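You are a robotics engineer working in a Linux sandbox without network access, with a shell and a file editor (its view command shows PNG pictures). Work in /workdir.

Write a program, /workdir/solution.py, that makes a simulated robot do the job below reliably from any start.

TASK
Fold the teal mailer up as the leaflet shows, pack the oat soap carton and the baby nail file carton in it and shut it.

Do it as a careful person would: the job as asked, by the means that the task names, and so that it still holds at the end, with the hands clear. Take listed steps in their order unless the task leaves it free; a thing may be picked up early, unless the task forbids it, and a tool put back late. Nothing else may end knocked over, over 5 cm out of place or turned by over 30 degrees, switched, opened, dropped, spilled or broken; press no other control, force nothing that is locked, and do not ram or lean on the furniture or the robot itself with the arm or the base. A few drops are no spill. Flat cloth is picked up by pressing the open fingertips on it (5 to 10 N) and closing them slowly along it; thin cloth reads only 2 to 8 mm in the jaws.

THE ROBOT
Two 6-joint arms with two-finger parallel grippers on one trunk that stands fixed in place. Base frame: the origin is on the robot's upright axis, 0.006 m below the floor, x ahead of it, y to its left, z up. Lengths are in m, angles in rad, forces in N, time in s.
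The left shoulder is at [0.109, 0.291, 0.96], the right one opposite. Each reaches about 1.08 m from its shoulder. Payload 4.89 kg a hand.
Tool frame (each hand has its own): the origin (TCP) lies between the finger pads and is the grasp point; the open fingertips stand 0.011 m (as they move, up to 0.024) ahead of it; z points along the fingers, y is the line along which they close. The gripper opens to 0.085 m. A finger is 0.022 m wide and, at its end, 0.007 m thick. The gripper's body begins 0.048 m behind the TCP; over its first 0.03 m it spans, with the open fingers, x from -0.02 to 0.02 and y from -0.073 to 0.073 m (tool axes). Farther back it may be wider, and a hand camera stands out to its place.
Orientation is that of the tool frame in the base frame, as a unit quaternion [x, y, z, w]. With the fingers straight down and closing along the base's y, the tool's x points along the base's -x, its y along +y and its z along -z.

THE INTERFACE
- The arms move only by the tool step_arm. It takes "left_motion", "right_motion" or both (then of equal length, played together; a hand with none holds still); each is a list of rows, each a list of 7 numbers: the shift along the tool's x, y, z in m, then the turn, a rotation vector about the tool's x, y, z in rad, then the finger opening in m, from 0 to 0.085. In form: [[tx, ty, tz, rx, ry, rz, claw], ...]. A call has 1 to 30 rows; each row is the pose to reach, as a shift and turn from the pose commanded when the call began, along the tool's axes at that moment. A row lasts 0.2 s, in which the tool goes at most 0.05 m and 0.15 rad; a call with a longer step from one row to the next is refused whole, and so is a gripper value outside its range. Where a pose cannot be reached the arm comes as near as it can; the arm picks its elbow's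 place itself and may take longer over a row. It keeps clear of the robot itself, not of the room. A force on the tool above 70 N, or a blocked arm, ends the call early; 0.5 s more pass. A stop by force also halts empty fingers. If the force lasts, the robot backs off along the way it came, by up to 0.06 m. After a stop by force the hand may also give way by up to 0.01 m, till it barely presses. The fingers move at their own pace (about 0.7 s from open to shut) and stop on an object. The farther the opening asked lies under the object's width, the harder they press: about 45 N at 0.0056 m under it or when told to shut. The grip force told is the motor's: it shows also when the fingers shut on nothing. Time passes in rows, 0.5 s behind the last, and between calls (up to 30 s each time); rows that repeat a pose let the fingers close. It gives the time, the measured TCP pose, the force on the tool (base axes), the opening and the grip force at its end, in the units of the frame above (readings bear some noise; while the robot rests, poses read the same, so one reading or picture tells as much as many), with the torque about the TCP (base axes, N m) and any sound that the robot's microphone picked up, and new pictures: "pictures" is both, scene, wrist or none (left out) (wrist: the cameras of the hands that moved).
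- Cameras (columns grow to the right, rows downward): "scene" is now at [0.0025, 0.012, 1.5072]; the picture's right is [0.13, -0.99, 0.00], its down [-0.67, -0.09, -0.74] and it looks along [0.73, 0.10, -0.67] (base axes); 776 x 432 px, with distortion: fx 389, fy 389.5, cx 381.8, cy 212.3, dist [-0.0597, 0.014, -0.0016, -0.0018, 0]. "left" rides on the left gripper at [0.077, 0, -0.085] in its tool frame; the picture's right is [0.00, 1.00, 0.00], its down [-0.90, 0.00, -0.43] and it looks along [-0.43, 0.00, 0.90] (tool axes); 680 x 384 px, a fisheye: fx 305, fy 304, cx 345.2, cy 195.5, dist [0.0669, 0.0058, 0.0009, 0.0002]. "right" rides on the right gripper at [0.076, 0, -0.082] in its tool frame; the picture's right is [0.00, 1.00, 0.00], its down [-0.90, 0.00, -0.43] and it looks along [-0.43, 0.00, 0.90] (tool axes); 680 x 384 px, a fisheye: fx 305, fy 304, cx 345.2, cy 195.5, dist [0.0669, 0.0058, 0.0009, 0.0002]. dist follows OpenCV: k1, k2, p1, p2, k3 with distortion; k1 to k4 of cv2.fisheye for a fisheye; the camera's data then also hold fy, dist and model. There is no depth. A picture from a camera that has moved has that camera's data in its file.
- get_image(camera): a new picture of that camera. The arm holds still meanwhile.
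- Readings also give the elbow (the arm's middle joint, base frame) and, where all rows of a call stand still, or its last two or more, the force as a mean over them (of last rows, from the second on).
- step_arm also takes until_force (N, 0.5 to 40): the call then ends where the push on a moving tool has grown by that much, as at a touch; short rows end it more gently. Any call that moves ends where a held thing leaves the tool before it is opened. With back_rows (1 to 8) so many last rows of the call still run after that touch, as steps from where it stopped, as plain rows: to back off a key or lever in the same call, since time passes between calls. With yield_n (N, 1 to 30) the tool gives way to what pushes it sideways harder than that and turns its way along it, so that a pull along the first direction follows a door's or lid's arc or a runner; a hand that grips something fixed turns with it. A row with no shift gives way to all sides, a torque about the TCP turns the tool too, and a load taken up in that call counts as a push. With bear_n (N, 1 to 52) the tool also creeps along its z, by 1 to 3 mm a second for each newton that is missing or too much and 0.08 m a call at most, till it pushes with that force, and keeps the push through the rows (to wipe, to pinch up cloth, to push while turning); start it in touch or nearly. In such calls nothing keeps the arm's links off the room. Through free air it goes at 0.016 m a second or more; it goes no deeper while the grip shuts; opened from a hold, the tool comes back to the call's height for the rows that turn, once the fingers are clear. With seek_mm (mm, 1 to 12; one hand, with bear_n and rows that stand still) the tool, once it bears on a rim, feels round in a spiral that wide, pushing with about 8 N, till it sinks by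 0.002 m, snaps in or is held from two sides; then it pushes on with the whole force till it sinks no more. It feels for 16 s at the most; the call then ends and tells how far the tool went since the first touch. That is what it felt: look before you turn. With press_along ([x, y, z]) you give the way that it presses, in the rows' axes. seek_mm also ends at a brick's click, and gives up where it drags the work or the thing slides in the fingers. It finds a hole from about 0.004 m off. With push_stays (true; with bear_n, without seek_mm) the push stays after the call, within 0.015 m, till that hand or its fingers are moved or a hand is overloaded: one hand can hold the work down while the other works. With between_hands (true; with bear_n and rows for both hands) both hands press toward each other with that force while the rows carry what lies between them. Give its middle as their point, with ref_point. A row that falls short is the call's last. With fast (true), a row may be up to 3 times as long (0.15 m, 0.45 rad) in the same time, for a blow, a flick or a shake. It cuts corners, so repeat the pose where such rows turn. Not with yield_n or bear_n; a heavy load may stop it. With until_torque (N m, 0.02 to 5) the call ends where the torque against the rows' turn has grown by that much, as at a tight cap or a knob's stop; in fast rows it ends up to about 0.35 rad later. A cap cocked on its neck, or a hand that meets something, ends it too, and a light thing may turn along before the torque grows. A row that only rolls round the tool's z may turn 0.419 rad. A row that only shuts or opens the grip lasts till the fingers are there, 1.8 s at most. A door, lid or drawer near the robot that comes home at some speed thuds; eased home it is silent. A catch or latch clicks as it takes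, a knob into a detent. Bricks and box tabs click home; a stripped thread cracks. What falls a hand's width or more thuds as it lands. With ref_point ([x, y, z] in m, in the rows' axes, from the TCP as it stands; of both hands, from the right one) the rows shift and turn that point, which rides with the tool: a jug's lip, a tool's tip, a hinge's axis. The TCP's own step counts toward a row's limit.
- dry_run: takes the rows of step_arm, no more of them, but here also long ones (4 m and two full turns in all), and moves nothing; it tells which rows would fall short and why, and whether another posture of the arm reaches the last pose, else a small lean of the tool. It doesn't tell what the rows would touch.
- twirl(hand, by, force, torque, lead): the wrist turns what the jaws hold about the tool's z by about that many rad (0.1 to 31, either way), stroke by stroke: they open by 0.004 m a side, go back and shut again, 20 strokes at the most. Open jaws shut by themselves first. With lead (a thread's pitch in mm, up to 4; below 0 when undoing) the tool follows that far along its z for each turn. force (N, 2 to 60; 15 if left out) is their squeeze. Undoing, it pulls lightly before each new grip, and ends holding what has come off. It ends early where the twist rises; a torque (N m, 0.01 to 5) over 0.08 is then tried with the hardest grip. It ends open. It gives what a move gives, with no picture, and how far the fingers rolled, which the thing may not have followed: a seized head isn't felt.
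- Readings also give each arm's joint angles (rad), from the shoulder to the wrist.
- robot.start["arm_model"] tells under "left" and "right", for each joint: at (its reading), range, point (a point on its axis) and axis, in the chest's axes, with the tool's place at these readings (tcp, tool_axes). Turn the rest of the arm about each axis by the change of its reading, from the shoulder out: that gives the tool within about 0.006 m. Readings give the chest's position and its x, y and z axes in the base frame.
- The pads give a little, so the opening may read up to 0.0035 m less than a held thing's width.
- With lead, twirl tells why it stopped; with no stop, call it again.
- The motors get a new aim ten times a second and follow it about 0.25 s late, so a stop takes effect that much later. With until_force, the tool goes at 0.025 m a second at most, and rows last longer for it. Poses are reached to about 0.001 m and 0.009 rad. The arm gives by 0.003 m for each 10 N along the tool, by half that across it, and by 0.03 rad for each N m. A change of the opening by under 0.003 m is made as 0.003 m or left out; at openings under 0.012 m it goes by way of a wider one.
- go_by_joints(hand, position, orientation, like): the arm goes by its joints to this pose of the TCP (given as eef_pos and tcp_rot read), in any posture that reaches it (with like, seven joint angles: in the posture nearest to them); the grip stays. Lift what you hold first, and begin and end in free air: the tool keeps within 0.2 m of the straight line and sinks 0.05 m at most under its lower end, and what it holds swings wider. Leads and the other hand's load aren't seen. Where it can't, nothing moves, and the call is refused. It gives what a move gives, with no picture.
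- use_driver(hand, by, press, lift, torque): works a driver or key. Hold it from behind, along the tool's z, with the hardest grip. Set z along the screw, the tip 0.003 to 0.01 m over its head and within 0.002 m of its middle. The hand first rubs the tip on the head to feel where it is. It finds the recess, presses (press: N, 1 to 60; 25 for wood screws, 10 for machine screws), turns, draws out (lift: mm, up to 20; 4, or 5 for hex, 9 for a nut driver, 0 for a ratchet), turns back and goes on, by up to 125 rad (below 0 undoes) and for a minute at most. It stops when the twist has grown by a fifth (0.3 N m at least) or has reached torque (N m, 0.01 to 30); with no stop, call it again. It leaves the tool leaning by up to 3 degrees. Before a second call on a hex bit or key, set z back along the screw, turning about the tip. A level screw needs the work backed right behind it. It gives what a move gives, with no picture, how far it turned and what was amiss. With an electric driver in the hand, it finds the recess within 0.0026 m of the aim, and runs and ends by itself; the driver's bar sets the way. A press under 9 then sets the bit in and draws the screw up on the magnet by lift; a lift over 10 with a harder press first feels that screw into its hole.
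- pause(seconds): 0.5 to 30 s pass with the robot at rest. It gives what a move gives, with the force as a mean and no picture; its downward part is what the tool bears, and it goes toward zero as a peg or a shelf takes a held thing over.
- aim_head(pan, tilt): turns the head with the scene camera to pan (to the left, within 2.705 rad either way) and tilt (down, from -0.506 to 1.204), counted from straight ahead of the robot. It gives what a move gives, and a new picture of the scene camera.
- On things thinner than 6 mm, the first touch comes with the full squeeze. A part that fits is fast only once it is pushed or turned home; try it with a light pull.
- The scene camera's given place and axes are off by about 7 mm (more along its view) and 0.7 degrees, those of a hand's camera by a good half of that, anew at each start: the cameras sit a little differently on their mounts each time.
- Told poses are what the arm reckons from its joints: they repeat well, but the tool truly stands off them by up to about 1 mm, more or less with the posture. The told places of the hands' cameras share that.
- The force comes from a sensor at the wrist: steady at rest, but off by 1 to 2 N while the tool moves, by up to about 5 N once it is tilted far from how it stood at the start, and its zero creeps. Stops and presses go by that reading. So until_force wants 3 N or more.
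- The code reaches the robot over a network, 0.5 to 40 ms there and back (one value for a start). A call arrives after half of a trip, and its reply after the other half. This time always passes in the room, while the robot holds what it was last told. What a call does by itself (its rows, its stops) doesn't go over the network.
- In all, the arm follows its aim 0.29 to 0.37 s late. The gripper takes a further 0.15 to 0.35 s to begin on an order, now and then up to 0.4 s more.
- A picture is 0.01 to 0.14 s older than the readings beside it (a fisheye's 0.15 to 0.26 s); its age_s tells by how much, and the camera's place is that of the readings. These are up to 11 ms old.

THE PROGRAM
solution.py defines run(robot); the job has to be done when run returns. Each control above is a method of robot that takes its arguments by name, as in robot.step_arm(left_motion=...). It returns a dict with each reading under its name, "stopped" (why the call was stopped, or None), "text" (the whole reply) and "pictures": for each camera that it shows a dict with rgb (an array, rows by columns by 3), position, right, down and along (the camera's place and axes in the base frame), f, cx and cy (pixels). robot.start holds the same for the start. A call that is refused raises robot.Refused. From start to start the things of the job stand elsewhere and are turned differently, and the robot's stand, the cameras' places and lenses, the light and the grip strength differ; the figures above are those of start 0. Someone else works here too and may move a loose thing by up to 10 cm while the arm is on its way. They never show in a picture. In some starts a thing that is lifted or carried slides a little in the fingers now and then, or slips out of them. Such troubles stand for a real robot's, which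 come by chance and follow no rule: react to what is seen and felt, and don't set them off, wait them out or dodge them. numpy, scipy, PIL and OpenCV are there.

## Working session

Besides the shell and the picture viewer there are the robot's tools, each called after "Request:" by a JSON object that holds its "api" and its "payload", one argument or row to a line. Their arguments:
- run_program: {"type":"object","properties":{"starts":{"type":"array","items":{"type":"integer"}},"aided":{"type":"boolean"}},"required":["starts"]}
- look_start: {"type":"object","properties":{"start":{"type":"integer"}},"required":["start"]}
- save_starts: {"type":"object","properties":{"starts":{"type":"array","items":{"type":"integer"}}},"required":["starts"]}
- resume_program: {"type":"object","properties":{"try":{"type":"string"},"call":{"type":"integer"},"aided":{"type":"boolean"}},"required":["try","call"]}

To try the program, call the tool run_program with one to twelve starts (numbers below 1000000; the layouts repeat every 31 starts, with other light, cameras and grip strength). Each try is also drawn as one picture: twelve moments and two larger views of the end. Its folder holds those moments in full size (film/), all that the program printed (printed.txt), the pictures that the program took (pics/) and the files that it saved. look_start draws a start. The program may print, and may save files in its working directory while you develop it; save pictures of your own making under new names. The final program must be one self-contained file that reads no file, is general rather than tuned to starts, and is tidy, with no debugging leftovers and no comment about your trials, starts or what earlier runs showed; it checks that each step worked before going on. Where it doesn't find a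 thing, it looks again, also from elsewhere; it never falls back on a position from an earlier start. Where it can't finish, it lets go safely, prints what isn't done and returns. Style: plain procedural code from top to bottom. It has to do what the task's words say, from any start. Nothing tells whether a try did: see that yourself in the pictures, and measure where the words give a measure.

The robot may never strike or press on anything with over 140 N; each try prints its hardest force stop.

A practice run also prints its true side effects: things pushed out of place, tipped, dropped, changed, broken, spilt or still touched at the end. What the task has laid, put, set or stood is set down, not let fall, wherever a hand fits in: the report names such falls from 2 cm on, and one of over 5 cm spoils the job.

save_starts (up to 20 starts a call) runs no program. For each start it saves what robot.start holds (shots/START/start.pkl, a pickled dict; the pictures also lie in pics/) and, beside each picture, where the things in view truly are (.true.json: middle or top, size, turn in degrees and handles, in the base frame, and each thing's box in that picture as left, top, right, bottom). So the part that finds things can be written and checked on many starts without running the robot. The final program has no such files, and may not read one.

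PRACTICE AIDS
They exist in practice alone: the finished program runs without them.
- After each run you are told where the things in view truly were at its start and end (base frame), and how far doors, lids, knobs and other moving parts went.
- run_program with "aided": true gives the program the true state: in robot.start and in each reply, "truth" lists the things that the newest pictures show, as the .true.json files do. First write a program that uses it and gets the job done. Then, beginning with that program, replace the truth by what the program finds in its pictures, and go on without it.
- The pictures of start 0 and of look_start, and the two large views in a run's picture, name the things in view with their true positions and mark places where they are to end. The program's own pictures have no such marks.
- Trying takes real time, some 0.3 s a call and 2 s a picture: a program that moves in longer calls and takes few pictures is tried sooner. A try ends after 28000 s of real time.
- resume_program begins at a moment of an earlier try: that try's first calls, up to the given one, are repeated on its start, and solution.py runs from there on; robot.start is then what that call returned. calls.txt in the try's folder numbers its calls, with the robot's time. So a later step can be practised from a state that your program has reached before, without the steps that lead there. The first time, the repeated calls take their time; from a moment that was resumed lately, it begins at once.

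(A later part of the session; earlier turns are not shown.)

Request:
{"api": "run_program", "payload": {
  "starts": [2,28,31,3,4,6,7,8,9,11,12,14],
  "aided": true
}}

```text
start 2: the program ran to its end; ended at 109 s after 71 calls; force stops 0; side effects: gift box is still touched; gift box front is still touched; picture: runs/056_start2/film.png
truly, at the start (base frame, m): teal mailer middle [0.698, 0.174, 0.75], turned -65.0 degrees; oat soap carton middle [0.667, -0.31, 0.763], turned -38.0 degrees; teal mailer inside top [0.701, 0.175, 0.752], turned -65.0 degrees; baby nail file carton middle [0.739, -0.366, 0.761], turned -38.0 degrees; teal mailer left outer wall middle [0.645, 0.287, 0.75], turned to -0.0 degrees (shut 90.0, open 0.0); teal mailer left wall top middle [0.63, 0.318, 0.75], turned to -0.0 degrees (shut 90.0, open 0.0); teal mailer left front ear middle [0.57, 0.241, 0.75], turned to -0.0 degrees (shut 90.0, open 0.0); teal mailer left back ear middle [0.727, 0.314, 0.75], turned to 0.0 degrees (shut 90.0, open 0.0); teal mailer front wall middle [0.618, 0.137, 0.75], turned to -0.0 degrees (shut 90.0, open 0.0); teal mailer back wall middle [0.777, 0.211, 0.75], turned to -0.0 degrees (shut 90.0, open 0.0); teal mailer left inner wall middle [0.615, 0.35, 0.75], turned to -0.0 degrees (shut 90.0, open 0.0); teal mailer left lid wing middle [0.811, 0.343, 0.75], turned to 0.0 degrees (shut 90.0, open 0.0); teal mailer lid middle [0.856, 0.248, 0.75], turned to -0.0 degrees (shut 90.0, open 0.0); teal mailer right outer wall middle [0.75, 0.06, 0.75], turned to 0.0 degrees (shut 90.0, open 0.0); teal mailer right front ear middle [0.668, 0.033, 0.75], turned to -0.0 degrees (shut 90.0, open 0.0); teal mailer right back ear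 middle [0.825, 0.106, 0.75], turned to 0.0 degrees (shut 90.0, open 0.0)
truly, at the end (base frame, m): teal mailer middle [0.683, 0.17, 0.75], turned -97.0 degrees; oat soap carton middle [0.667, -0.31, 0.763], turned -38.0 degrees; teal mailer inside top [0.687, 0.169, 0.752], turned -97.0 degrees; baby nail file carton middle [0.739, -0.366, 0.761], turned -38.0 degrees; teal mailer front wall middle [0.596, 0.181, 0.75], turned to 0.0 degrees (shut 90.0, open 0.0); teal mailer right front ear middle [0.583, 0.066, 0.75], turned to 0.0 degrees (shut 90.0, open 0.0); teal mailer right outer wall middle [0.667, 0.046, 0.75], turned to 0.0 degrees (shut 90.0, open 0.0); teal mailer left lid wing middle [0.869, 0.253, 0.75], turned to 0.4 degrees (shut 90.0, open 0.0); teal mailer right wall top middle [0.663, 0.011, 0.75], turned to -0.0 degrees (shut 90.0, open 0.0); teal mailer left back ear middle [0.783, 0.273, 0.75], turned to 0.0 degrees (shut 90.0, open 0.0); teal mailer back wall middle [0.77, 0.159, 0.75], turned to 0.0 degrees (shut 90.0, open 0.0); teal mailer right back ear middle [0.755, 0.045, 0.75], turned to 0.0 degrees (shut 90.0, open 0.0); teal mailer right inner wall middle [0.659, -0.023, 0.75], turned to -0.0 degrees (shut 90.0, open 0.0); teal mailer left front ear middle [0.611, 0.295, 0.75], turned to 0.0 degrees (shut 90.0, open 0.0); teal mailer left outer wall middle [0.698, 0.294, 0.75], turned to 0.1 degrees (shut 90.0, open 0.0); teal mailer lid middle [0.856, 0.148, 0.75], turned to -0.0 degrees (shut 90.0, open 0.0)
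truly, parts that move: teal mailer left outer wall turns from 90 (shut) to 0 (open) degrees: -0 at the start, -0 to 0.1 on the way, 0.1 at the end; teal mailer left wall top turns from 90 (shut) to 0 (open) degrees: -0 at the start, -0 to -0 on the way, 0 at the end; teal mailer left front ear turns from 90 (shut) to 0 (open) degrees: -0 at the start, -0 to -0 on the way, 0 at the end; teal mailer left back ear turns from 90 (shut) to 0 (open) degrees: 0 at the start, 0 to 0 on the way, 0 at the end; teal mailer front wall turns from 90 (shut) to 0 (open) degrees: -0 at the start, -0 to -0 on the way, 0 at the end; teal mailer back wall turns from 90 (shut) to 0 (open) degrees: -0 at the start, -0 to -0 on the way, 0 at the end; teal mailer left inner wall turns from 90 (shut) to 0 (open) degrees: -0 at the start, -0 to -0 on the way, 0 at the end; teal mailer left lid wing turns from 90 (shut) to 0 (open) degrees: 0 at the start, -0.1 to 6.1 on the way, 0.4 at the end

start 28: the program ran to its end; ended at 629 s after 344 calls; force stops 0; side effects: none; picture: runs/056_start28/film.png
truly, at the start (base frame, m): teal mailer middle [0.737, 0.194, 0.739], turned -114.0 degrees; oat soap carton middle [0.891, -0.16, 0.753], turned -2.0 degrees; teal mailer inside top [0.741, 0.192, 0.74], turned -114.0 degrees; baby nail file carton middle [0.984, -0.164, 0.751], turned -2.0 degrees; teal mailer left front ear middle [0.705, 0.334, 0.739], turned to -0.0 degrees (shut 90.0, open 0.0); teal mailer front wall middle [0.657, 0.229, 0.739], turned to -0.0 degrees (shut 90.0, open 0.0); teal mailer left outer wall middle [0.788, 0.308, 0.739], turned to 0.0 degrees (shut 90.0, open 0.0); teal mailer left wall top middle [0.802, 0.34, 0.739], turned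 to -0.0 degrees (shut 90.0, open 0.0); teal mailer left inner wall middle [0.816, 0.371, 0.739], turned to -0.0 degrees (shut 90.0, open 0.0); teal mailer right front ear middle [0.612, 0.124, 0.739], turned to -0.0 degrees (shut 90.0, open 0.0); teal mailer left back ear middle [0.863, 0.264, 0.739], turned to 0.0 degrees (shut 90.0, open 0.0); teal mailer right outer wall middle [0.687, 0.08, 0.739], turned to 0.0 degrees (shut 90.0, open 0.0); teal mailer right inner wall middle [0.659, 0.016, 0.739], turned to -0.0 degrees (shut 90.0, open 0.0); teal mailer back wall middle [0.818, 0.158, 0.739], turned to -0.0 degrees (shut 90.0, open 0.0); teal mailer right wall top middle [0.673, 0.048, 0.739], turned to -0.0 degrees (shut 90.0, open 0.0); teal mailer right back ear middle [0.77, 0.054, 0.739], turned to 0.0 degrees (shut 90.0, open 0.0)
truly, at the end (base frame, m): teal mailer middle [0.734, 0.162, 0.739], turned -88.0 degrees; teal mailer left wall top middle [0.73, 0.252, 0.802], turned to 81.0 degrees (shut 90.0, open 0.0); teal mailer right wall top middle [0.738, 0.072, 0.802], turned to 93.0 degrees (shut 90.0, open 0.0); teal mailer left outer wall middle [0.73, 0.255, 0.771], turned to 89.6 degrees (shut 90.0, open 0.0); teal mailer right outer wall middle [0.738, 0.068, 0.771], turned to 89.6 degrees (shut 90.0, open 0.0); teal mailer right lid wing middle [0.738, 0.08, 0.776], turned to 88.9 degrees (shut 90.0, open 0.0); teal mailer left inner wall middle [0.73, 0.248, 0.772], turned to 98.3 degrees (shut 90.0, open 0.0); teal mailer right inner wall middle [0.738, 0.076, 0.771], turned to 86.4 degrees (shut 90.0, open 0.0); teal mailer lid middle [0.734, 0.162, 0.8], turned to 91.2 degrees (shut 90.0, open 0.0); teal mailer front wall middle [0.677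, 0.159, 0.77], turned to 89.2 degrees (shut 90.0, open 0.0); gift tray middle [0.936, -0.162, 0.742], turned -2.0 degrees
truly, parts that move: teal mailer left front ear turns from 90 (shut) to 0 (open) degrees: -0 at the start, -0 to 142.9 on the way, 89.5 at the end; teal mailer front wall turns from 90 (shut) to 0 (open) degrees: -0 at the start, -0 to 128.1 on the way, 89.2 at the end; teal mailer left outer wall turns from 90 (shut) to 0 (open) degrees: 0 at the start, 0 to 90.6 on the way, 89.6 at the end; teal mailer left wall top turns from 90 (shut) to 0 (open) degrees: -0 at the start, -0.3 to 81.6 on the way, 81 at the end; teal mailer left inner wall turns from 90 (shut) to 0 (open) degrees: -0 at the start, -0 to 141.9 on the way, 98.3 at the end; teal mailer right front ear turns from 90 (shut) to 0 (open) degrees: -0 at the start, -0 to 141.3 on the way, 89.5 at the end; teal mailer left back ear turns from 90 (shut) to 0 (open) degrees: 0 at the start, 0 to 145.3 on the way, 89.5 at the end; teal mailer right outer wall turns from 90 (shut) to 0 (open) degrees: 0 at the start, -0.1 to 90.5 on the way, 89.6 at the end

start 31: the program ran to its end; ended at 692 s after 377 calls; force stops 0; side effects: none; picture: runs/056_start31/film.png
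truly, at the start (base frame, m): teal mailer middle [0.777, 0.3, 0.748], turned -110.0 degrees; oat soap carton middle [0.978, 0.012, 0.76], turned -155.0 degrees; teal mailer inside top [0.781, 0.298, 0.749], turned -110.0 degrees; baby nail file carton middle [0.887, -0.031, 0.759], turned -155.0 degrees; teal mailer left front ear middle [0.736, 0.438, 0.748], turned to -0.0 degrees (shut 90.0, open 0.0); teal mailer front wall middle [0.695, 0.33, 0.748], turned to -0.0 degrees (shut 90.0, open 0.0); teal mailer left outer wall middle [0.821, 0.417, 0.748], turned to 0.0 degrees (shut 90.0, open 0.0); teal mailer left wall top middle [0.833, 0.449, 0.748], turned to -0.0 degrees (shut 90.0, open 0.0); teal mailer left inner wall middle [0.845, 0.482, 0.748], turned to -0.0 degrees (shut 90.0, open 0.0); teal mailer right front ear middle [0.656, 0.222, 0.748], turned to -0.0 degrees (shut 90.0, open 0.0); teal mailer right inner wall middle [0.71, 0.118, 0.748], turned to -0.0 degrees (shut 90.0, open 0.0)
truly, at the end (base frame, m): teal mailer middle [0.732, 0.207, 0.748], turned -82.0 degrees; oat soap carton middle [1.002, 0.016, 0.76], turned -156.0 degrees; teal mailer inside top [0.736, 0.208, 0.749], turned -82.0 degrees; baby nail file carton middle [0.727, 0.237, 0.759], turned -83.0 degrees; teal mailer right lid wing middle [0.836, 0.115, 0.855], turned to 0.0 degrees (shut 90.0, open 0.0); gift tray middle [0.949, -0.009, 0.751], turned -157.0 degrees; teal mailer left wall top middle [0.72, 0.297, 0.811], turned to 83.5 degrees (shut 90.0, open 0.0); teal mailer left lid wing middle [0.8, 0.32, 0.861], turned to 25.2 degrees (shut 90.0, open 0.0); teal mailer left outer wall middle [0.72, 0.3, 0.779], turned to 89.6 degrees (shut 90.0, open 0.0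); teal mailer left inner wall middle [0.721, 0.293, 0.78], turned to 95.8 degrees (shut 90.0, open 0.0); teal mailer left back ear middle [0.752, 0.301, 0.778], turned to 89.5 degrees (shut 90.0, open 0.0); teal mailer right wall top middle [0.744, 0.118, 0.811], turned to 85.5 degrees (shut 90.0, open 0.0); teal mailer right outer wall middle [0.745, 0.114, 0.779], turned to 89.6 degrees (shut 90.0, open 0.0); teal mailer right inner wall middle [0.744, 0.121, 0.78], turned to 93.8 degrees (shut 90.0, open 0.0); teal mailer front wall middle [0.676, 0.199, 0.779], turned to 89.3 degrees (shut 90.0, open 0.0); teal mailer tuck flap middle [0.871, 0.226, 0.921], turned to -0.0 degrees (shut 90.0, open 0.0)
truly, parts that move: teal mailer left front ear turns from 90 (shut) to 0 (open) degrees: -0 at the start, -0 to 145.4 on the way, 89.5 at the end; teal mailer front wall turns from 90 (shut) to 0 (open) degrees: -0 at the start, -0 to 129.1 on the way, 89.3 at the end; teal mailer left outer wall turns from 90 (shut) to 0 (open) degrees: 0 at the start, 0 to 90.5 on the way, 89.6 at the end; teal mailer left wall top turns from 90 (shut) to 0 (open) degrees: -0 at the start, -0.3 to 84.5 on the way, 83.5 at the end; teal mailer left inner wall turns from 90 (shut) to 0 (open) degrees: -0 at the start, -0 to 140.8 on the way, 95.8 at the end; teal mailer right front ear turns from 90 (shut) to 0 (open) degrees: -0 at the start, -0 to 142.9 on the way, 89.5 at the end; teal mailer right inner wall turns from 90 (shut) to 0 (open) degrees: -0 at the start, -0 to 140.6 on the way, 93.8 at the end; teal mailer right back ear turns from 90 (shut) to 0 (open) degrees: 0 at the start, 0 to 144.6 on the way, 89.5 at the end

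start 3: the program ran to its end; ended at 724 s after 380 calls; force stops 0; side effects: none; picture: runs/056_start3/film.png
truly, at the start (base frame, m): teal mailer middle [0.747, 0.231, 0.733], turned -110.0 degrees; oat soap carton middle [0.854, -0.111, 0.746], turned -39.0 degrees; teal mailer inside top [0.751, 0.23, 0.734], turned -110.0 degrees; baby nail file carton middle [0.932, -0.175, 0.745], turned -39.0 degrees; teal mailer left front ear middle [0.704, 0.368, 0.733], turned to -0.0 degrees (shut 90.0, open 0.0); teal mailer front wall middle [0.664, 0.26, 0.733], turned to -0.0 degrees (shut 90.0, open 0.0); teal mailer left outer wall middle [0.789, 0.349, 0.733], turned to 0.0 degrees (shut 90.0, open 0.0); teal mailer left wall top middle [0.801, 0.382, 0.733], turned to -0.0 degrees (shut 90.0, open 0.0); teal mailer left inner wall middle [0.812, 0.414, 0.733], turned to -0.0 degrees (shut 90.0, open 0.0); teal mailer right front ear middle [0.627, 0.152, 0.733], turned to -0.0 degrees (shut 90.0, open 0.0); teal mailer left back ear middle [0.867, 0.31, 0.733], turned to 0.0 degrees (shut 90.0, open 0.0); teal mailer back wall middle [0.83, 0.202, 0.733], turned to -0.0 degrees (shut 90.0, open 0.0); teal mailer right outer wall middle [0.705, 0.113, 0.733], turned to 0.0 degrees (shut 90.0, open 0.0); teal mailer right wall top middle [0.693, 0.08, 0.733], turned to -0.0 degrees (shut 90.0, open 0.0); teal mailer right back ear middle [0.79, 0.094, 0.733], turned to 0.0 degrees (shut 90.0, open 0.0); teal mailer left lid wing middle [0.947, 0.272, 0.733], turned to 0.0 degrees (shut 90.0, open 0.0)
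truly, at the end (base frame, m): teal mailer middle [0.768, 0.161, 0.733], turned -121.0 degrees; baby nail file carton middle [0.747, 0.134, 0.744], turned -122.0 degrees; teal mailer right wall top middle [0.722, 0.084, 0.797], turned to 79.6 degrees (shut 90.0, open 0.0); teal mailer right lid wing middle [0.722, 0.093, 0.803], turned to 88.3 degrees (shut 90.0, open 0.0); teal mailer left lid wing middle [0.807, 0.235, 0.803], turned to 88.3 degrees (shut 90.0, open 0.0); teal mailer left wall top middle [0.815, 0.239, 0.797], turned to 78.5 degrees (shut 90.0, open 0.0); teal mailer right outer wall middle [0.72, 0.081, 0.765], turned to 89.6 degrees (shut 90.0, open 0.0); teal mailer right inner wall middle [0.724, 0.087, 0.766], turned to 99.6 degrees (shut 90.0, open 0.0); teal mailer left outer wall middle [0.817, 0.242, 0.765], turned to 89.7 degrees (shut 90.0, open 0.0); teal mailer tuck flap middle [0.713, 0.195, 0.836], turned to 58.6 degrees (shut 90.0, open 0.0); teal mailer lid middle [0.775, 0.158, 0.823], turned to 59.4 degrees (shut 90.0, open 0.0); teal mailer front wall middle [0.72, 0.19, 0.764], turned to 90.7 degrees (shut 90.0, open 0.0); gift tray middle [0.893, -0.143, 0.737], turned -39.0 degrees
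truly, parts that move: teal mailer left front ear turns from 90 (shut) to 0 (open) degrees: -0 at the start, -0 to 144 on the way, 89.5 at the end; teal mailer front wall turns from 90 (shut) to 0 (open) degrees: -0 at the start, -0 to 126.8 on the way, 90.7 at the end; teal mailer left outer wall turns from 90 (shut) to 0 (open) degrees: 0 at the start, 0 to 90.5 on the way, 89.7 at the end; teal mailer left wall top turns from 90 (shut) to 0 (open) degrees: -0 at the start, -0.4 to 80.2 on the way, 78.5 at the end; teal mailer left inner wall turns from 90 (shut) to 0 (open) degrees: -0 at the start, -0 to 139 on the way, 100.8 at the end; teal mailer right front ear turns from 90 (shut) to 0 (open) degrees: -0 at the start, -0 to 141.8 on the way, 89.5 at the end; teal mailer left back ear turns from 90 (shut) to 0 (open) degrees: 0 at the start, 0 to 144 on the way, 89.5 at the end; teal mailer back wall turns from 90 (shut) to 0 (open) degrees: -0 at the start, -0 to 129.8 on the way, 91.2 at the end

start 4: the program ran to its end; ended at 650 s after 359 calls; force stops 0; side effects: none; picture: runs/056_start4/film.png
truly, at the start (base frame, m): teal mailer middle [0.656, 0.315, 0.734], turned -77.0 degrees; oat soap carton middle [0.824, -0.005, 0.747], turned -129.0 degrees; teal mailer inside top [0.66, 0.316, 0.736], turned -77.0 degrees; baby nail file carton middle [0.766, -0.076, 0.745], turned -129.0 degrees; teal mailer front wall middle [0.571, 0.296, 0.734], turned to -0.0 degrees (shut 90.0, open 0.0); teal mailer left front ear middle [0.547, 0.408, 0.734], turned to -0.0 degrees (shut 90.0, open 0.0); teal mailer left outer wall middle [0.629, 0.437, 0.734], turned to 0.0 degrees (shut 90.0, open 0.0); teal mailer left wall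 top middle [0.621, 0.471, 0.734], turned to -0.0 degrees (shut 90.0, open 0.0); teal mailer left inner wall middle [0.614, 0.505, 0.734], turned to -0.0 degrees (shut 90.0, open 0.0); teal mailer back wall middle [0.742, 0.335, 0.734], turned to -0.0 degrees (shut 90.0, open 0.0); teal mailer right front ear middle [0.597, 0.184, 0.734], turned to -0.0 degrees (shut 90.0, open 0.0); teal mailer left back ear middle [0.716, 0.446, 0.734], turned to 0.0 degrees (shut 90.0, open 0.0); teal mailer right outer wall middle [0.684, 0.193, 0.734], turned to 0.0 degrees (shut 90.0, open 0.0); teal mailer right wall top middle [0.691, 0.159, 0.734], turned to -0.0 degrees (shut 90.0, open 0.0); teal mailer right back ear middle [0.766, 0.222, 0.734], turned to 0.0 degrees (shut 90.0, open 0.0); teal mailer lid middle [0.826, 0.354, 0.734], turned to -0.0 degrees (shut 90.0, open 0.0)
truly, at the end (base frame, m): oat soap carton middle [0.668, 0.233, 0.746], turned -90.0 degrees; baby nail file carton middle [0.662, 0.3, 0.744], turned -89.0 degrees; teal mailer right wall top middle [0.673, 0.175, 0.798], turned to 80.0 degrees (shut 90.0, open 0.0); teal mailer left wall top middle [0.674, 0.355, 0.797], turned to 84.6 degrees (shut 90.0, open 0.0); teal mailer right lid wing middle [0.671, 0.183, 0.78], turned to 88.9 degrees (shut 90.0, open 0.0); teal mailer right outer wall middle [0.673, 0.172, 0.766], turned to 89.6 degrees (shut 90.0, open 0.0); teal mailer left lid wing middle [0.672, 0.348, 0.78], turned to 88.8 degrees (shut 90.0, open 0.0); teal mailer left outer wall middle [0.674, 0.359, 0.766], turned to 89.6 degrees (shut 90.0, open 0.0); teal mailer lid middle [0.674, 0.265, 0.803], turned to 82.4 degrees (shut 90.0, open 0.0); teal mailer tuck flap middle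 [0.62, 0.266, 0.781], turned to 96.5 degrees (shut 90.0, open 0.0); teal mailer front wall middle [0.617, 0.266, 0.765], turned to 89.5 degrees (shut 90.0, open 0.0); gift tray middle [0.795, -0.041, 0.738], turned -129.0 degrees
truly, parts that move: teal mailer front wall turns from 90 (shut) to 0 (open) degrees: -0 at the start, -0 to 130.1 on the way, 89.5 at the end; teal mailer left front ear turns from 90 (shut) to 0 (open) degrees: -0 at the start, -0 to 144.3 on the way, 89.5 at the end; teal mailer left outer wall turns from 90 (shut) to 0 (open) degrees: 0 at the start, 0 to 90.5 on the way, 89.6 at the end; teal mailer left wall top turns from 90 (shut) to 0 (open) degrees: -0 at the start, -0.3 to 85.5 on the way, 84.6 at the end; teal mailer left inner wall turns from 90 (shut) to 0 (open) degrees: -0 at the start, -0 to 140.1 on the way, 94.7 at the end; teal mailer back wall turns from 90 (shut) to 0 (open) degrees: -0 at the start, -0 to 133.5 on the way, 91.2 at the end; teal mailer right front ear turns from 90 (shut) to 0 (open) degrees: -0 at the start, -0 to 142.5 on the way, 89.5 at the end; teal mailer left back ear turns from 90 (shut) to 0 (open) degrees: 0 at the start, -0.1 to 144.4 on the way, 89.5 at the end

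start 6: the program ran to its end; ended at 604 s after 340 calls; force stops 0; side effects: none; picture: runs/056_start6/film.png
truly, at the start (base frame, m): teal mailer middle [0.717, 0.089, 0.748], turned -115.0 degrees; oat soap carton middle [0.658, -0.323, 0.76], turned -40.0 degrees; teal mailer inside top [0.721, 0.088, 0.749], turned -115.0 degrees; baby nail file carton middle [0.73, -0.382, 0.759], turned -40.0 degrees; teal mailer left front ear middle [0.686, 0.23, 0.748], turned to -0.0 degrees (shut 90.0, open 0.0); teal mailer front wall middle [0.638, 0.126, 0.748], turned to -0.0 degrees (shut 90.0, open 0.0); teal mailer left outer wall middle [0.769, 0.203, 0.748], turned to 0.0 degrees (shut 90.0, open 0.0); gift tray middle [0.694, -0.353, 0.751], turned -40.0 degrees; teal mailer left wall top middle [0.784, 0.235, 0.748], turned to -0.0 degrees (shut 90.0, open 0.0); teal mailer left inner wall middle [0.798, 0.266, 0.748], turned to -0.0 degrees (shut 90.0, open 0.0); teal mailer right front ear middle [0.591, 0.021, 0.748], turned to -0.0 degrees (shut 90.0, open 0.0); teal mailer left back ear middle [0.844, 0.158, 0.748], turned to 0.0 degrees (shut 90.0, open 0.0); teal mailer back wall middle [0.798, 0.053, 0.748], turned to -0.0 degrees (shut 90.0, open 0.0); teal mailer right inner wall middle [0.637, -0.087, 0.748], turned to -0.0 degrees (shut 90.0, open 0.0); teal mailer right outer wall middle [0.665, -0.024, 0.748], turned to 0.0 degrees (shut 90.0, open 0.0); teal mailer right wall top middle [0.651, -0.056, 0.748], turned to -0.0 degrees (shut 90.0, open 0.0)
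truly, at the end (base frame, m): teal mailer middle [0.722, 0.09, 0.748], turned -89.0 degrees; teal mailer right wall top middle [0.723, 0.0, 0.812], turned to 79.6 degrees (shut 90.0, open 0.0); teal mailer left wall top middle [0.721, 0.18, 0.811], turned to 82.0 degrees (shut 90.0, open 0.0); teal mailer right outer wall middle [0.723, -0.004, 0.78], turned to 89.6 degrees (shut 90.0, open 0.0); teal mailer left outer wall middle [0.721, 0.183, 0.78], turned to 89.6 degrees (shut 90.0, open 0.0); teal mailer right inner wall middle [0.723, 0.004, 0.781], turned to 99.7 degrees (shut 90.0, open 0.0); teal mailer left inner wall middle [0.721, 0.176, 0.781], turned to 97.3 degrees (shut 90.0, open 0.0); teal mailer lid middle [0.722, 0.09, 0.809], turned to 91.2 degrees (shut 90.0, open 0.0); teal mailer front wall middle [0.665, 0.089, 0.779], turned to 89.2 degrees (shut 90.0, open 0.0); gift tray middle [0.694, -0.352, 0.751], turned -40.0 degrees
truly, parts that move: teal mailer left front ear turns from 90 (shut) to 0 (open) degrees: -0 at the start, -0 to 143.8 on the way, 89.5 at the end; teal mailer front wall turns from 90 (shut) to 0 (open) degrees: -0 at the start, -0 to 125 on the way, 89.2 at the end; teal mailer left outer wall turns from 90 (shut) to 0 (open) degrees: 0 at the start, 0 to 90.5 on the way, 89.6 at the end; teal mailer left wall top turns from 90 (shut) to 0 (open) degrees: -0 at the start, -0.2 to 83.6 on the way, 82 at the end; teal mailer left inner wall turns from 90 (shut) to 0 (open) degrees: -0 at the start, -0 to 140.8 on the way, 97.3 at the end; teal mailer right front ear turns from 90 (shut) to 0 (open) degrees: -0 at the start, -0 to 143.2 on the way, 89.5 at the end; teal mailer left back ear turns from 90 (shut) to 0 (open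) degrees: 0 at the start, 0 to 143.2 on the way, 89.5 at the end; teal mailer back wall turns from 90 (shut) to 0 (open) degrees: -0 at the start, -0 to 133.2 on the way, 91.2 at the end

start 7: the program ran to its end; ended at 629 s after 335 calls; force stops 0; side effects: none; picture: runs/056_start7/film.png
truly, at the start (base frame, m): teal mailer middle [0.695, 0.113, 0.744], turned -83.0 degrees; oat soap carton middle [0.799, -0.226, 0.757], turned -106.0 degrees; teal mailer inside top [0.699, 0.114, 0.746], turned -83.0 degrees; baby nail file carton middle [0.772, -0.317, 0.755], turned -106.0 degrees; teal mailer left front ear middle [0.595, 0.217, 0.744], turned to -0.0 degrees (shut 90.0, open 0.0); teal mailer front wall middle [0.608, 0.103, 0.744], turned to -0.0 degrees (shut 90.0, open 0.0); teal mailer left outer wall middle [0.68, 0.237, 0.744], turned to 0.0 degrees (shut 90.0, open 0.0); teal mailer left wall top middle [0.676, 0.272, 0.744], turned to -0.0 degrees (shut 90.0, open 0.0); teal mailer left inner wall middle [0.672, 0.306, 0.744], turned to -0.0 degrees (shut 90.0, open 0.0); gift tray middle [0.785, -0.271, 0.747], turned -106.0 degrees; teal mailer right inner wall middle [0.718, -0.08, 0.744], turned to -0.0 degrees (shut 90.0, open 0.0); teal mailer right front ear middle [0.622, -0.011, 0.744], turned to -0.0 degrees (shut 90.0, open 0.0); teal mailer right wall top middle [0.714, -0.046, 0.744], turned to -0.0 degrees (shut 90.0, open 0.0); teal mailer left back ear middle [0.767, 0.237, 0.744], turned to 0.0 degrees (shut 90.0, open 0.0); teal mailer back wall middle [0.782, 0.124, 0.744], turned to -0.0 degrees (shut 90.0, open 0.0); teal mailer right outer wall middle [0.71, -0.011, 0.744], turned to 0.0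 degrees (shut 90.0, open 0.0)
truly, at the end (base frame, m): teal mailer middle [0.658, 0.122, 0.744], turned -96.0 degrees; teal mailer left wall top middle [0.668, 0.211, 0.807], turned to 93.4 degrees (shut 90.0, open 0.0); teal mailer right wall top middle [0.648, 0.032, 0.808], turned to 79.1 degrees (shut 90.0, open 0.0); teal mailer left outer wall middle [0.668, 0.215, 0.776], turned to 89.6 degrees (shut 90.0, open 0.0); teal mailer right outer wall middle [0.648, 0.029, 0.776], turned to 89.7 degrees (shut 90.0, open 0.0); teal mailer left inner wall middle [0.667, 0.208, 0.776], turned to 86.0 degrees (shut 90.0, open 0.0); teal mailer right lid wing middle [0.65, 0.04, 0.782], turned to 89.0 degrees (shut 90.0, open 0.0); teal mailer right inner wall middle [0.649, 0.036, 0.777], turned to 100.1 degrees (shut 90.0, open 0.0); teal mailer lid middle [0.658, 0.122, 0.805], turned to 91.2 degrees (shut 90.0, open 0.0); teal mailer front wall middle [0.601, 0.128, 0.775], turned to 89.2 degrees (shut 90.0, open 0.0); gift tray middle [0.786, -0.272, 0.747], turned -106.0 degrees
truly, parts that move: teal mailer left front ear turns from 90 (shut) to 0 (open) degrees: -0 at the start, -0 to 146.1 on the way, 89.5 at the end; teal mailer front wall turns from 90 (shut) to 0 (open) degrees: -0 at the start, -0 to 128.7 on the way, 89.2 at the end; teal mailer left outer wall turns from 90 (shut) to 0 (open) degrees: 0 at the start, 0 to 90.5 on the way, 89.6 at the end; teal mailer left wall top turns from 90 (shut) to 0 (open) degrees: -0 at the start, -0.3 to 94.7 on the way, 93.4 at the end; teal mailer left inner wall turns from 90 (shut) to 0 (open) degrees: -0 at the start, -0 to 140.1 on the way, 86 at the end; teal mailer right inner wall turns from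 90 (shut) to 0 (open) degrees: -0 at the start, -0 to 140.5 on the way, 100.1 at the end; teal mailer right front ear turns from 90 (shut) to 0 (open) degrees: -0 at the start, -0 to 144.2 on the way, 89.5 at the end; teal mailer right wall top turns from 90 (shut) to 0 (open) degrees: -0 at the start, -0 to 80.4 on the way, 79.1 at the end

start 8: the program ran to its end; ended at 613 s after 335 calls; force stops 0; side effects: none; picture: runs/056_start8/film.png
truly, at the start (base frame, m): teal mailer middle [0.648, 0.282, 0.738], turned -46.0 degrees; oat soap carton middle [0.864, -0.102, 0.752], turned 56.0 degrees; teal mailer inside top [0.651, 0.285, 0.74], turned -46.0 degrees; baby nail file carton middle [0.922, -0.017, 0.75], turned 56.0 degrees; teal mailer left front ear middle [0.506, 0.306, 0.738], turned to -0.0 degrees (shut 90.0, open 0.0); teal mailer left outer wall middle [0.562, 0.373, 0.738], turned to 0.0 degrees (shut 90.0, open 0.0); teal mailer left wall top middle [0.538, 0.398, 0.738], turned to -0.0 degrees (shut 90.0, open 0.0); teal mailer left inner wall middle [0.514, 0.423, 0.738], turned to -0.0 degrees (shut 90.0, open 0.0); teal mailer front wall middle [0.585, 0.222, 0.738], turned to -0.0 degrees (shut 90.0, open 0.0); teal mailer left back ear middle [0.631, 0.425, 0.738], turned to 0.0 degrees (shut 90.0, open 0.0); teal mailer back wall middle [0.712, 0.343, 0.738], turned to -0.0 degrees (shut 90.0, open 0.0); teal mailer right front ear middle [0.665, 0.139, 0.738], turned to -0.0 degrees (shut 90.0, open 0.0); teal mailer right outer wall middle [0.735, 0.192, 0.738], turned to 0.0 degrees (shut 90.0, open 0.0); teal mailer left lid wing middle [0.702, 0.479, 0.738], turned to 0.0 degrees (shut 90.0, open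 0.0); teal mailer lid middle [0.774, 0.403, 0.738], turned to -0.0 degrees (shut 90.0, open 0.0); teal mailer right back ear middle [0.79, 0.259, 0.738], turned to 0.0 degrees (shut 90.0, open 0.0)
truly, at the end (base frame, m): teal mailer middle [0.689, 0.276, 0.738], turned -82.0 degrees; teal mailer right wall top middle [0.702, 0.187, 0.802], turned to 79.9 degrees (shut 90.0, open 0.0); teal mailer left wall top middle [0.676, 0.365, 0.802], turned to 81.5 degrees (shut 90.0, open 0.0); teal mailer right outer wall middle [0.702, 0.183, 0.77], turned to 89.6 degrees (shut 90.0, open 0.0); teal mailer left outer wall middle [0.676, 0.368, 0.77], turned to 89.6 degrees (shut 90.0, open 0.0); teal mailer right inner wall middle [0.701, 0.19, 0.772], turned to 99.3 degrees (shut 90.0, open 0.0); teal mailer left inner wall middle [0.677, 0.361, 0.772], turned to 97.7 degrees (shut 90.0, open 0.0); teal mailer lid middle [0.689, 0.276, 0.799], turned to 91.2 degrees (shut 90.0, open 0.0); teal mailer front wall middle [0.633, 0.268, 0.77], turned to 89.2 degrees (shut 90.0, open 0.0); gift tray middle [0.894, -0.06, 0.742], turned 56.0 degrees
truly, parts that move: teal mailer left front ear turns from 90 (shut) to 0 (open) degrees: -0 at the start, -0 to 143.6 on the way, 89.5 at the end; teal mailer left outer wall turns from 90 (shut) to 0 (open) degrees: 0 at the start, 0 to 90.5 on the way, 89.6 at the end; teal mailer left wall top turns from 90 (shut) to 0 (open) degrees: -0 at the start, -0.3 to 82.6 on the way, 81.5 at the end; teal mailer left inner wall turns from 90 (shut) to 0 (open) degrees: -0 at the start, -0 to 140.8 on the way, 97.7 at the end; teal mailer front wall turns from 90 (shut) to 0 (open) degrees: -0 at the start, -0 to 131.9 on the way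, 89.2 at the end; teal mailer left back ear turns from 90 (shut) to 0 (open) degrees: 0 at the start, 0 to 144.1 on the way, 89.5 at the end; teal mailer back wall turns from 90 (shut) to 0 (open) degrees: -0 at the start, -0 to 131.8 on the way, 91.2 at the end; teal mailer right front ear turns from 90 (shut) to 0 (open) degrees: -0 at the start, -0 to 142.1 on the way, 89.5 at the end

start 9: the program ran to its end; ended at 553 s after 310 calls; force stops 0; side effects: gift box right dust is still touched; picture: runs/056_start9/film.png
truly, at the start (base frame, m): teal mailer middle [0.683, 0.18, 0.744], turned -85.0 degrees; oat soap carton middle [0.685, -0.233, 0.758], turned -19.0 degrees; teal mailer inside top [0.687, 0.18, 0.745], turned -85.0 degrees; baby nail file carton middle [0.779, -0.266, 0.755], turned -19.0 degrees; teal mailer left wall top middle [0.67, 0.339, 0.744], turned to -0.0 degrees (shut 90.0, open 0.0); teal mailer left outer wall middle [0.672, 0.304, 0.744], turned to 0.0 degrees (shut 90.0, open 0.0); teal mailer left front ear middle [0.587, 0.287, 0.744], turned to -0.0 degrees (shut 90.0, open 0.0); teal mailer left inner wall middle [0.667, 0.373, 0.744], turned to -0.0 degrees (shut 90.0, open 0.0); teal mailer left back ear middle [0.76, 0.301, 0.744], turned to 0.0 degrees (shut 90.0, open 0.0); teal mailer front wall middle [0.595, 0.172, 0.744], turned to -0.0 degrees (shut 90.0, open 0.0); teal mailer back wall middle [0.771, 0.187, 0.744], turned to -0.0 degrees (shut 90.0, open 0.0); teal mailer left lid wing middle [0.848, 0.299, 0.744], turned to 0.0 degrees (shut 90.0, open 0.0); teal mailer lid middle [0.857, 0.194, 0.744], turned to -0.0 degrees (shut 90.0, open 0.0); gift tray middle [0.732, -0.249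, 0.747], turned -19.0 degrees; teal mailer right front ear middle [0.606, 0.058, 0.744], turned to -0.0 degrees (shut 90.0, open 0.0); teal mailer right outer wall middle [0.693, 0.055, 0.744], turned to 0.0 degrees (shut 90.0, open 0.0)
truly, at the end (base frame, m): teal mailer middle [0.677, 0.188, 0.744], turned -98.0 degrees; oat soap carton middle [0.683, 0.221, 0.757], turned -97.0 degrees; teal mailer inside top [0.681, 0.188, 0.746], turned -98.0 degrees; baby nail file carton middle [0.675, 0.149, 0.754], turned -97.0 degrees; teal mailer right lid wing middle [0.717, 0.076, 0.862], turned to 1.8 degrees (shut 90.0, open 0.0); teal mailer right wall top middle [0.665, 0.099, 0.808], turned to 80.8 degrees (shut 90.0, open 0.0); teal mailer lid middle [0.732, 0.181, 0.862], turned to -1.2 degrees (shut 90.0, open 0.0); teal mailer right outer wall middle [0.664, 0.096, 0.776], turned to 89.6 degrees (shut 90.0, open 0.0); teal mailer right inner wall middle [0.665, 0.103, 0.777], turned to 98.4 degrees (shut 90.0, open 0.0); teal mailer tuck flap middle [0.706, 0.184, 0.925], turned to 72.7 degrees (shut 90.0, open 0.0); teal mailer left lid wing middle [0.737, 0.284, 0.862], turned to 25.0 degrees (shut 90.0, open 0.0); teal mailer back wall middle [0.732, 0.181, 0.776], turned to 90.8 degrees (shut 90.0, open 0.0); teal mailer front wall middle [0.621, 0.196, 0.775], turned to 89.4 degrees (shut 90.0, open 0.0); teal mailer left wall top middle [0.689, 0.278, 0.807], turned to 85.0 degrees (shut 90.0, open 0.0); teal mailer left outer wall middle [0.69, 0.281, 0.776], turned to 89.6 degrees (shut 90.0, open 0.0); teal mailer left inner wall middle [0.689, 0.274, 0.777], turned to 94.3 degrees (shut 90.0, open 0.0)
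truly, parts that move: teal mailer left wall top turns from 90 (shut) to 0 (open) degrees: -0 at the start, -0.2 to 85.5 on the way, 85 at the end; teal mailer left outer wall turns from 90 (shut) to 0 (open) degrees: 0 at the start, 0 to 90.5 on the way, 89.6 at the end; teal mailer left front ear turns from 90 (shut) to 0 (open) degrees: -0 at the start, -0 to 143.8 on the way, 89.5 at the end; teal mailer left inner wall turns from 90 (shut) to 0 (open) degrees: -0 at the start, -0 to 140 on the way, 94.3 at the end; teal mailer left back ear turns from 90 (shut) to 0 (open) degrees: 0 at the start, 0 to 143.8 on the way, 89.5 at the end; teal mailer front wall turns from 90 (shut) to 0 (open) degrees: -0 at the start, -0 to 127.9 on the way, 89.4 at the end; teal mailer back wall turns from 90 (shut) to 0 (open) degrees: -0 at the start, -0 to 130.8 on the way, 90.8 at the end; teal mailer left lid wing turns from 90 (shut) to 0 (open) degrees: 0 at the start, 0 to 52.7 on the way, 25 at the end

start 11: the program ran to its end; ended at 655 s after 367 calls; force stops 0; side effects: gift box on the floor; gift buds on the floor; picture: runs/056_start11/film.png
truly, at the start (base frame, m): teal mailer middle [0.709, -0.102, 0.736], turned -97.0 degrees; oat soap carton middle [0.619, -0.453, 0.749], turned -7.0 degrees; teal mailer inside top [0.713, -0.102, 0.737], turned -97.0 degrees; baby nail file carton middle [0.712, -0.465, 0.747], turned -7.0 degrees; gift tray middle [0.666, -0.459, 0.739], turned -7.0 degrees; teal mailer left front ear middle [0.638, 0.023, 0.736], turned to -0.0 degrees (shut 90.0, open 0.0); teal mailer front wall middle [0.622, -0.091, 0.736], turned to -0.0 degrees (shut 90.0, open 0.0); teal mailer left outer wall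 middle [0.725, 0.022, 0.736], turned to 0.0 degrees (shut 90.0, open 0.0); teal mailer left wall top middle [0.73, 0.057, 0.736], turned to -0.0 degrees (shut 90.0, open 0.0); teal mailer left inner wall middle [0.734, 0.091, 0.736], turned to -0.0 degrees (shut 90.0, open 0.0); teal mailer right inner wall middle [0.685, -0.294, 0.736], turned to -0.0 degrees (shut 90.0, open 0.0); teal mailer left back ear middle [0.81, 0.001, 0.736], turned to 0.0 degrees (shut 90.0, open 0.0); teal mailer right wall top middle [0.689, -0.26, 0.736], turned to -0.0 degrees (shut 90.0, open 0.0); teal mailer right front ear middle [0.609, -0.205, 0.736], turned to -0.0 degrees (shut 90.0, open 0.0); teal mailer back wall middle [0.797, -0.113, 0.736], turned to -0.0 degrees (shut 90.0, open 0.0); teal mailer right outer wall middle [0.694, -0.226, 0.736], turned to 0.0 degrees (shut 90.0, open 0.0)
truly, at the end (base frame, m): teal mailer middle [0.522, 0.043, -0.004], turned -50.0 degrees; oat soap carton middle [0.474, 0.094, 0.022], turned -54.0 degrees; teal mailer inside top [0.525, 0.045, -0.003], turned -50.0 degrees; baby nail file carton middle [0.344, 0.098, 0.003], turned -114.0 degrees; gift tray middle [0.666, -0.459, 0.739], turned -7.0 degrees
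truly, parts that move: teal mailer left front ear turns from 90 (shut) to 0 (open) degrees: -0 at the start, -0 to 142.9 on the way, 89.5 at the end; teal mailer front wall turns from 90 (shut) to 0 (open) degrees: -0 at the start, -0 to 128.4 on the way, 89.5 at the end; teal mailer left outer wall turns from 90 (shut) to 0 (open) degrees: 0 at the start, 0 to 90.5 on the way, 89.6 at the end; teal mailer left wall top turns from 90 (shut) to 0 (open) degrees: -0 at the start, -0.3 to 95.5 on the way, 94.9 at the end; teal mailer left inner wall turns from 90 (shut) to 0 (open) degrees: -0 at the start, -0 to 140.1 on the way, 85.4 at the end; teal mailer right inner wall turns from 90 (shut) to 0 (open) degrees: -0 at the start, -0 to 139.9 on the way, 85.4 at the end; teal mailer left back ear turns from 90 (shut) to 0 (open) degrees: 0 at the start, 0 to 142.7 on the way, 89.5 at the end; teal mailer right wall top turns from 90 (shut) to 0 (open) degrees: -0 at the start, -0.3 to 95.3 on the way, 94.9 at the end

start 12: the program ran to its end; ended at 617 s after 336 calls; force stops 0; side effects: none; picture: runs/056_start12/film.png
truly, at the start (base frame, m): teal mailer middle [0.741, -0.043, 0.739], turned -123.0 degrees; oat soap carton middle [0.7, -0.434, 0.753], turned 70.0 degrees; teal mailer inside top [0.744, -0.045, 0.741], turned -123.0 degrees; baby nail file carton middle [0.734, -0.342, 0.75], turned 70.0 degrees; gift tray middle [0.717, -0.388, 0.742], turned 70.0 degrees; teal mailer front wall middle [0.667, 0.005, 0.739], turned to -0.0 degrees (shut 90.0, open 0.0); teal mailer right front ear middle [0.606, -0.092, 0.739], turned to -0.0 degrees (shut 90.0, open 0.0); teal mailer left front ear middle [0.731, 0.101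, 0.739], turned to -0.0 degrees (shut 90.0, open 0.0); teal mailer right inner wall middle [0.636, -0.206, 0.739], turned to -0.0 degrees (shut 90.0, open 0.0); teal mailer right wall top middle [0.654, -0.177, 0.739], turned to -0.0 degrees (shut 90.0, open 0.0); teal mailer right outer wall middle [0.673, -0.148, 0.739], turned to 0.0 degrees (shut 90.0, open 0.0); teal mailer left outer wall middle [0.809, 0.062, 0.739], turned to 0.0 degrees (shut 90.0, open 0.0); teal mailer left wall top middle [0.828, 0.091, 0.739], turned to -0.0 degrees (shut 90.0, open 0.0); teal mailer right back ear middle [0.751, -0.186, 0.739], turned to 0.0 degrees (shut 90.0, open 0.0); teal mailer left inner wall middle [0.847, 0.12, 0.739], turned to -0.0 degrees (shut 90.0, open 0.0); teal mailer right lid wing middle [0.831, -0.226, 0.739], turned to 0.0 degrees (shut 90.0, open 0.0)
truly, at the end (base frame, m): teal mailer middle [0.719, 0.012, 0.739], turned -97.0 degrees; teal mailer left wall top middle [0.73, 0.101, 0.803], turned to 81.2 degrees (shut 90.0, open 0.0); teal mailer right wall top middle [0.708, -0.078, 0.802], turned to 92.7 degrees (shut 90.0, open 0.0); teal mailer left outer wall middle [0.731, 0.105, 0.771], turned to 89.6 degrees (shut 90.0, open 0.0); teal mailer right outer wall middle [0.708, -0.081, 0.771], turned to 89.6 degrees (shut 90.0, open 0.0); teal mailer left inner wall middle [0.73, 0.098, 0.772], turned to 98.1 degrees (shut 90.0, open 0.0); teal mailer right lid wing middle [0.71, -0.07, 0.777], turned to 88.7 degrees (shut 90.0, open 0.0); teal mailer right inner wall middle [0.709, -0.074, 0.771], turned to 86.9 degrees (shut 90.0, open 0.0); teal mailer lid middle [0.72, 0.012, 0.8], turned to 91.2 degrees (shut 90.0, open 0.0); teal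 mailer front wall middle [0.663, 0.019, 0.77], turned to 89.2 degrees (shut 90.0, open 0.0); gift tray middle [0.717, -0.388, 0.742], turned 70.0 degrees
truly, parts that move: teal mailer front wall turns from 90 (shut) to 0 (open) degrees: -0 at the start, -0 to 130.5 on the way, 89.2 at the end; teal mailer right front ear turns from 90 (shut) to 0 (open) degrees: -0 at the start, -0 to 142.1 on the way, 89.5 at the end; teal mailer left front ear turns from 90 (shut) to 0 (open) degrees: -0 at the start, -0 to 145 on the way, 89.5 at the end; teal mailer right inner wall turns from 90 (shut) to 0 (open) degrees: -0 at the start, -0 to 141.1 on the way, 86.9 at the end; teal mailer right wall top turns from 90 (shut) to 0 (open) degrees: -0 at the start, -0.2 to 94.1 on the way, 92.7 at the end; teal mailer right outer wall turns from 90 (shut) to 0 (open) degrees: 0 at the start, 0 to 90.5 on the way, 89.6 at the end; teal mailer left outer wall turns from 90 (shut) to 0 (open) degrees: 0 at the start, 0 to 90.5 on the way, 89.6 at the end; teal mailer left wall top turns from 90 (shut) to 0 (open) degrees: -0 at the start, -0.2 to 82.2 on the way, 81.2 at the end

start 14: the program ran to its end; ended at 648 s after 339 calls; force stops 0; side effects: none; picture: runs/056_start14/film.png
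truly, at the start (base frame, m): teal mailer middle [0.747, 0.135, 0.735], turned -112.0 degrees; oat soap carton middle [0.766, -0.25, 0.749], turned 26.0 degrees; teal mailer inside top [0.751, 0.134, 0.737], turned -112.0 degrees; baby nail file carton middle [0.855, -0.206, 0.746], turned 26.0 degrees; teal mailer left front ear middle [0.71, 0.274, 0.735], turned to -0.0 degrees (shut 90.0, open 0.0); teal mailer left outer wall middle [0.794, 0.251, 0.735], turned to 0.0 degrees (shut 90.0, open 0.0); teal mailer left wall top middle [0.807, 0.283, 0.735], turned to -0.0 degrees (shut 90.0, open 0.0); teal mailer front wall middle [0.666, 0.168, 0.735], turned to -0.0 degrees (shut 90.0, open 0.0); teal mailer left inner wall middle [0.82, 0.315, 0.735], turned to -0.0 degrees (shut 90.0, open 0.0); teal mailer left back ear middle [0.87, 0.209, 0.735], turned to 0.0 degrees (shut 90.0, open 0.0); teal mailer back wall middle [0.829, 0.102, 0.735], turned to -0.0 degrees (shut 90.0, open 0.0); teal mailer right front ear middle [0.624, 0.061, 0.735], turned to -0.0 degrees (shut 90.0, open 0.0); teal mailer right outer wall middle [0.7, 0.019, 0.735], turned to 0.0 degrees (shut 90.0, open 0.0); teal mailer left lid wing middle [0.948, 0.167, 0.735], turned to 0.0 degrees (shut 90.0, open 0.0); teal mailer right inner wall middle [0.674, -0.045, 0.735], turned to -0.0 degrees (shut 90.0, open 0.0); teal mailer lid middle [0.909, 0.07, 0.735], turned to -0.0 degrees (shut 90.0, open 0.0)
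truly, at the end (base frame, m): teal mailer middle [0.708, 0.133, 0.735], turned -92.0 degrees; teal mailer left wall top middle [0.712, 0.223, 0.798], turned to 92.7 degrees (shut 90.0, open 0.0); teal mailer right wall top middle [0.704, 0.043, 0.799], turned to 79.0 degrees (shut 90.0, open 0.0); teal mailer left outer wall middle [0.712, 0.227, 0.767], turned to 89.6 degrees (shut 90.0, open 0.0); teal mailer right outer wall middle [0.704, 0.04, 0.767], turned to 89.7 degrees (shut 90.0, open 0.0); teal mailer left inner wall middle [0.712, 0.22, 0.767], turned to 86.9 degrees (shut 90.0, open 0.0); teal mailer right inner wall middle [0.704, 0.047, 0.768], turned to 100.3 degrees (shut 90.0, open 0.0); teal mailer lid middle [0.708, 0.133, 0.796], turned to 91.2 degrees (shut 90.0, open 0.0); teal mailer front wall middle [0.651, 0.136, 0.766], turned to 89.2 degrees (shut 90.0, open 0.0); gift tray middle [0.811, -0.228, 0.739], turned 26.0 degrees
truly, parts that move: teal mailer left front ear turns from 90 (shut) to 0 (open) degrees: -0 at the start, -0 to 145.5 on the way, 89.5 at the end; teal mailer left outer wall turns from 90 (shut) to 0 (open) degrees: 0 at the start, 0 to 90.5 on the way, 89.6 at the end; teal mailer left wall top turns from 90 (shut) to 0 (open) degrees: -0 at the start, -0.3 to 94.1 on the way, 92.7 at the end; teal mailer front wall turns from 90 (shut) to 0 (open) degrees: -0 at the start, -0 to 127.8 on the way, 89.2 at the end; teal mailer left inner wall turns from 90 (shut) to 0 (open) degrees: -0 at the start, -0 to 138.8 on the way, 86.9 at the end; teal mailer left back ear turns from 90 (shut) to 0 (open) degrees: 0 at the start, -0.3 to 144.3 on the way, 89.5 at the end; teal mailer back wall turns from 90 (shut) to 0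 (open) degrees: -0 at the start, -0 to 134.3 on the way, 91.2 at the end; teal mailer right front ear turns from 90 (shut) to 0 (open) degrees: -0 at the start, -0 to 140.9 on the way, 89.5 at the end
```

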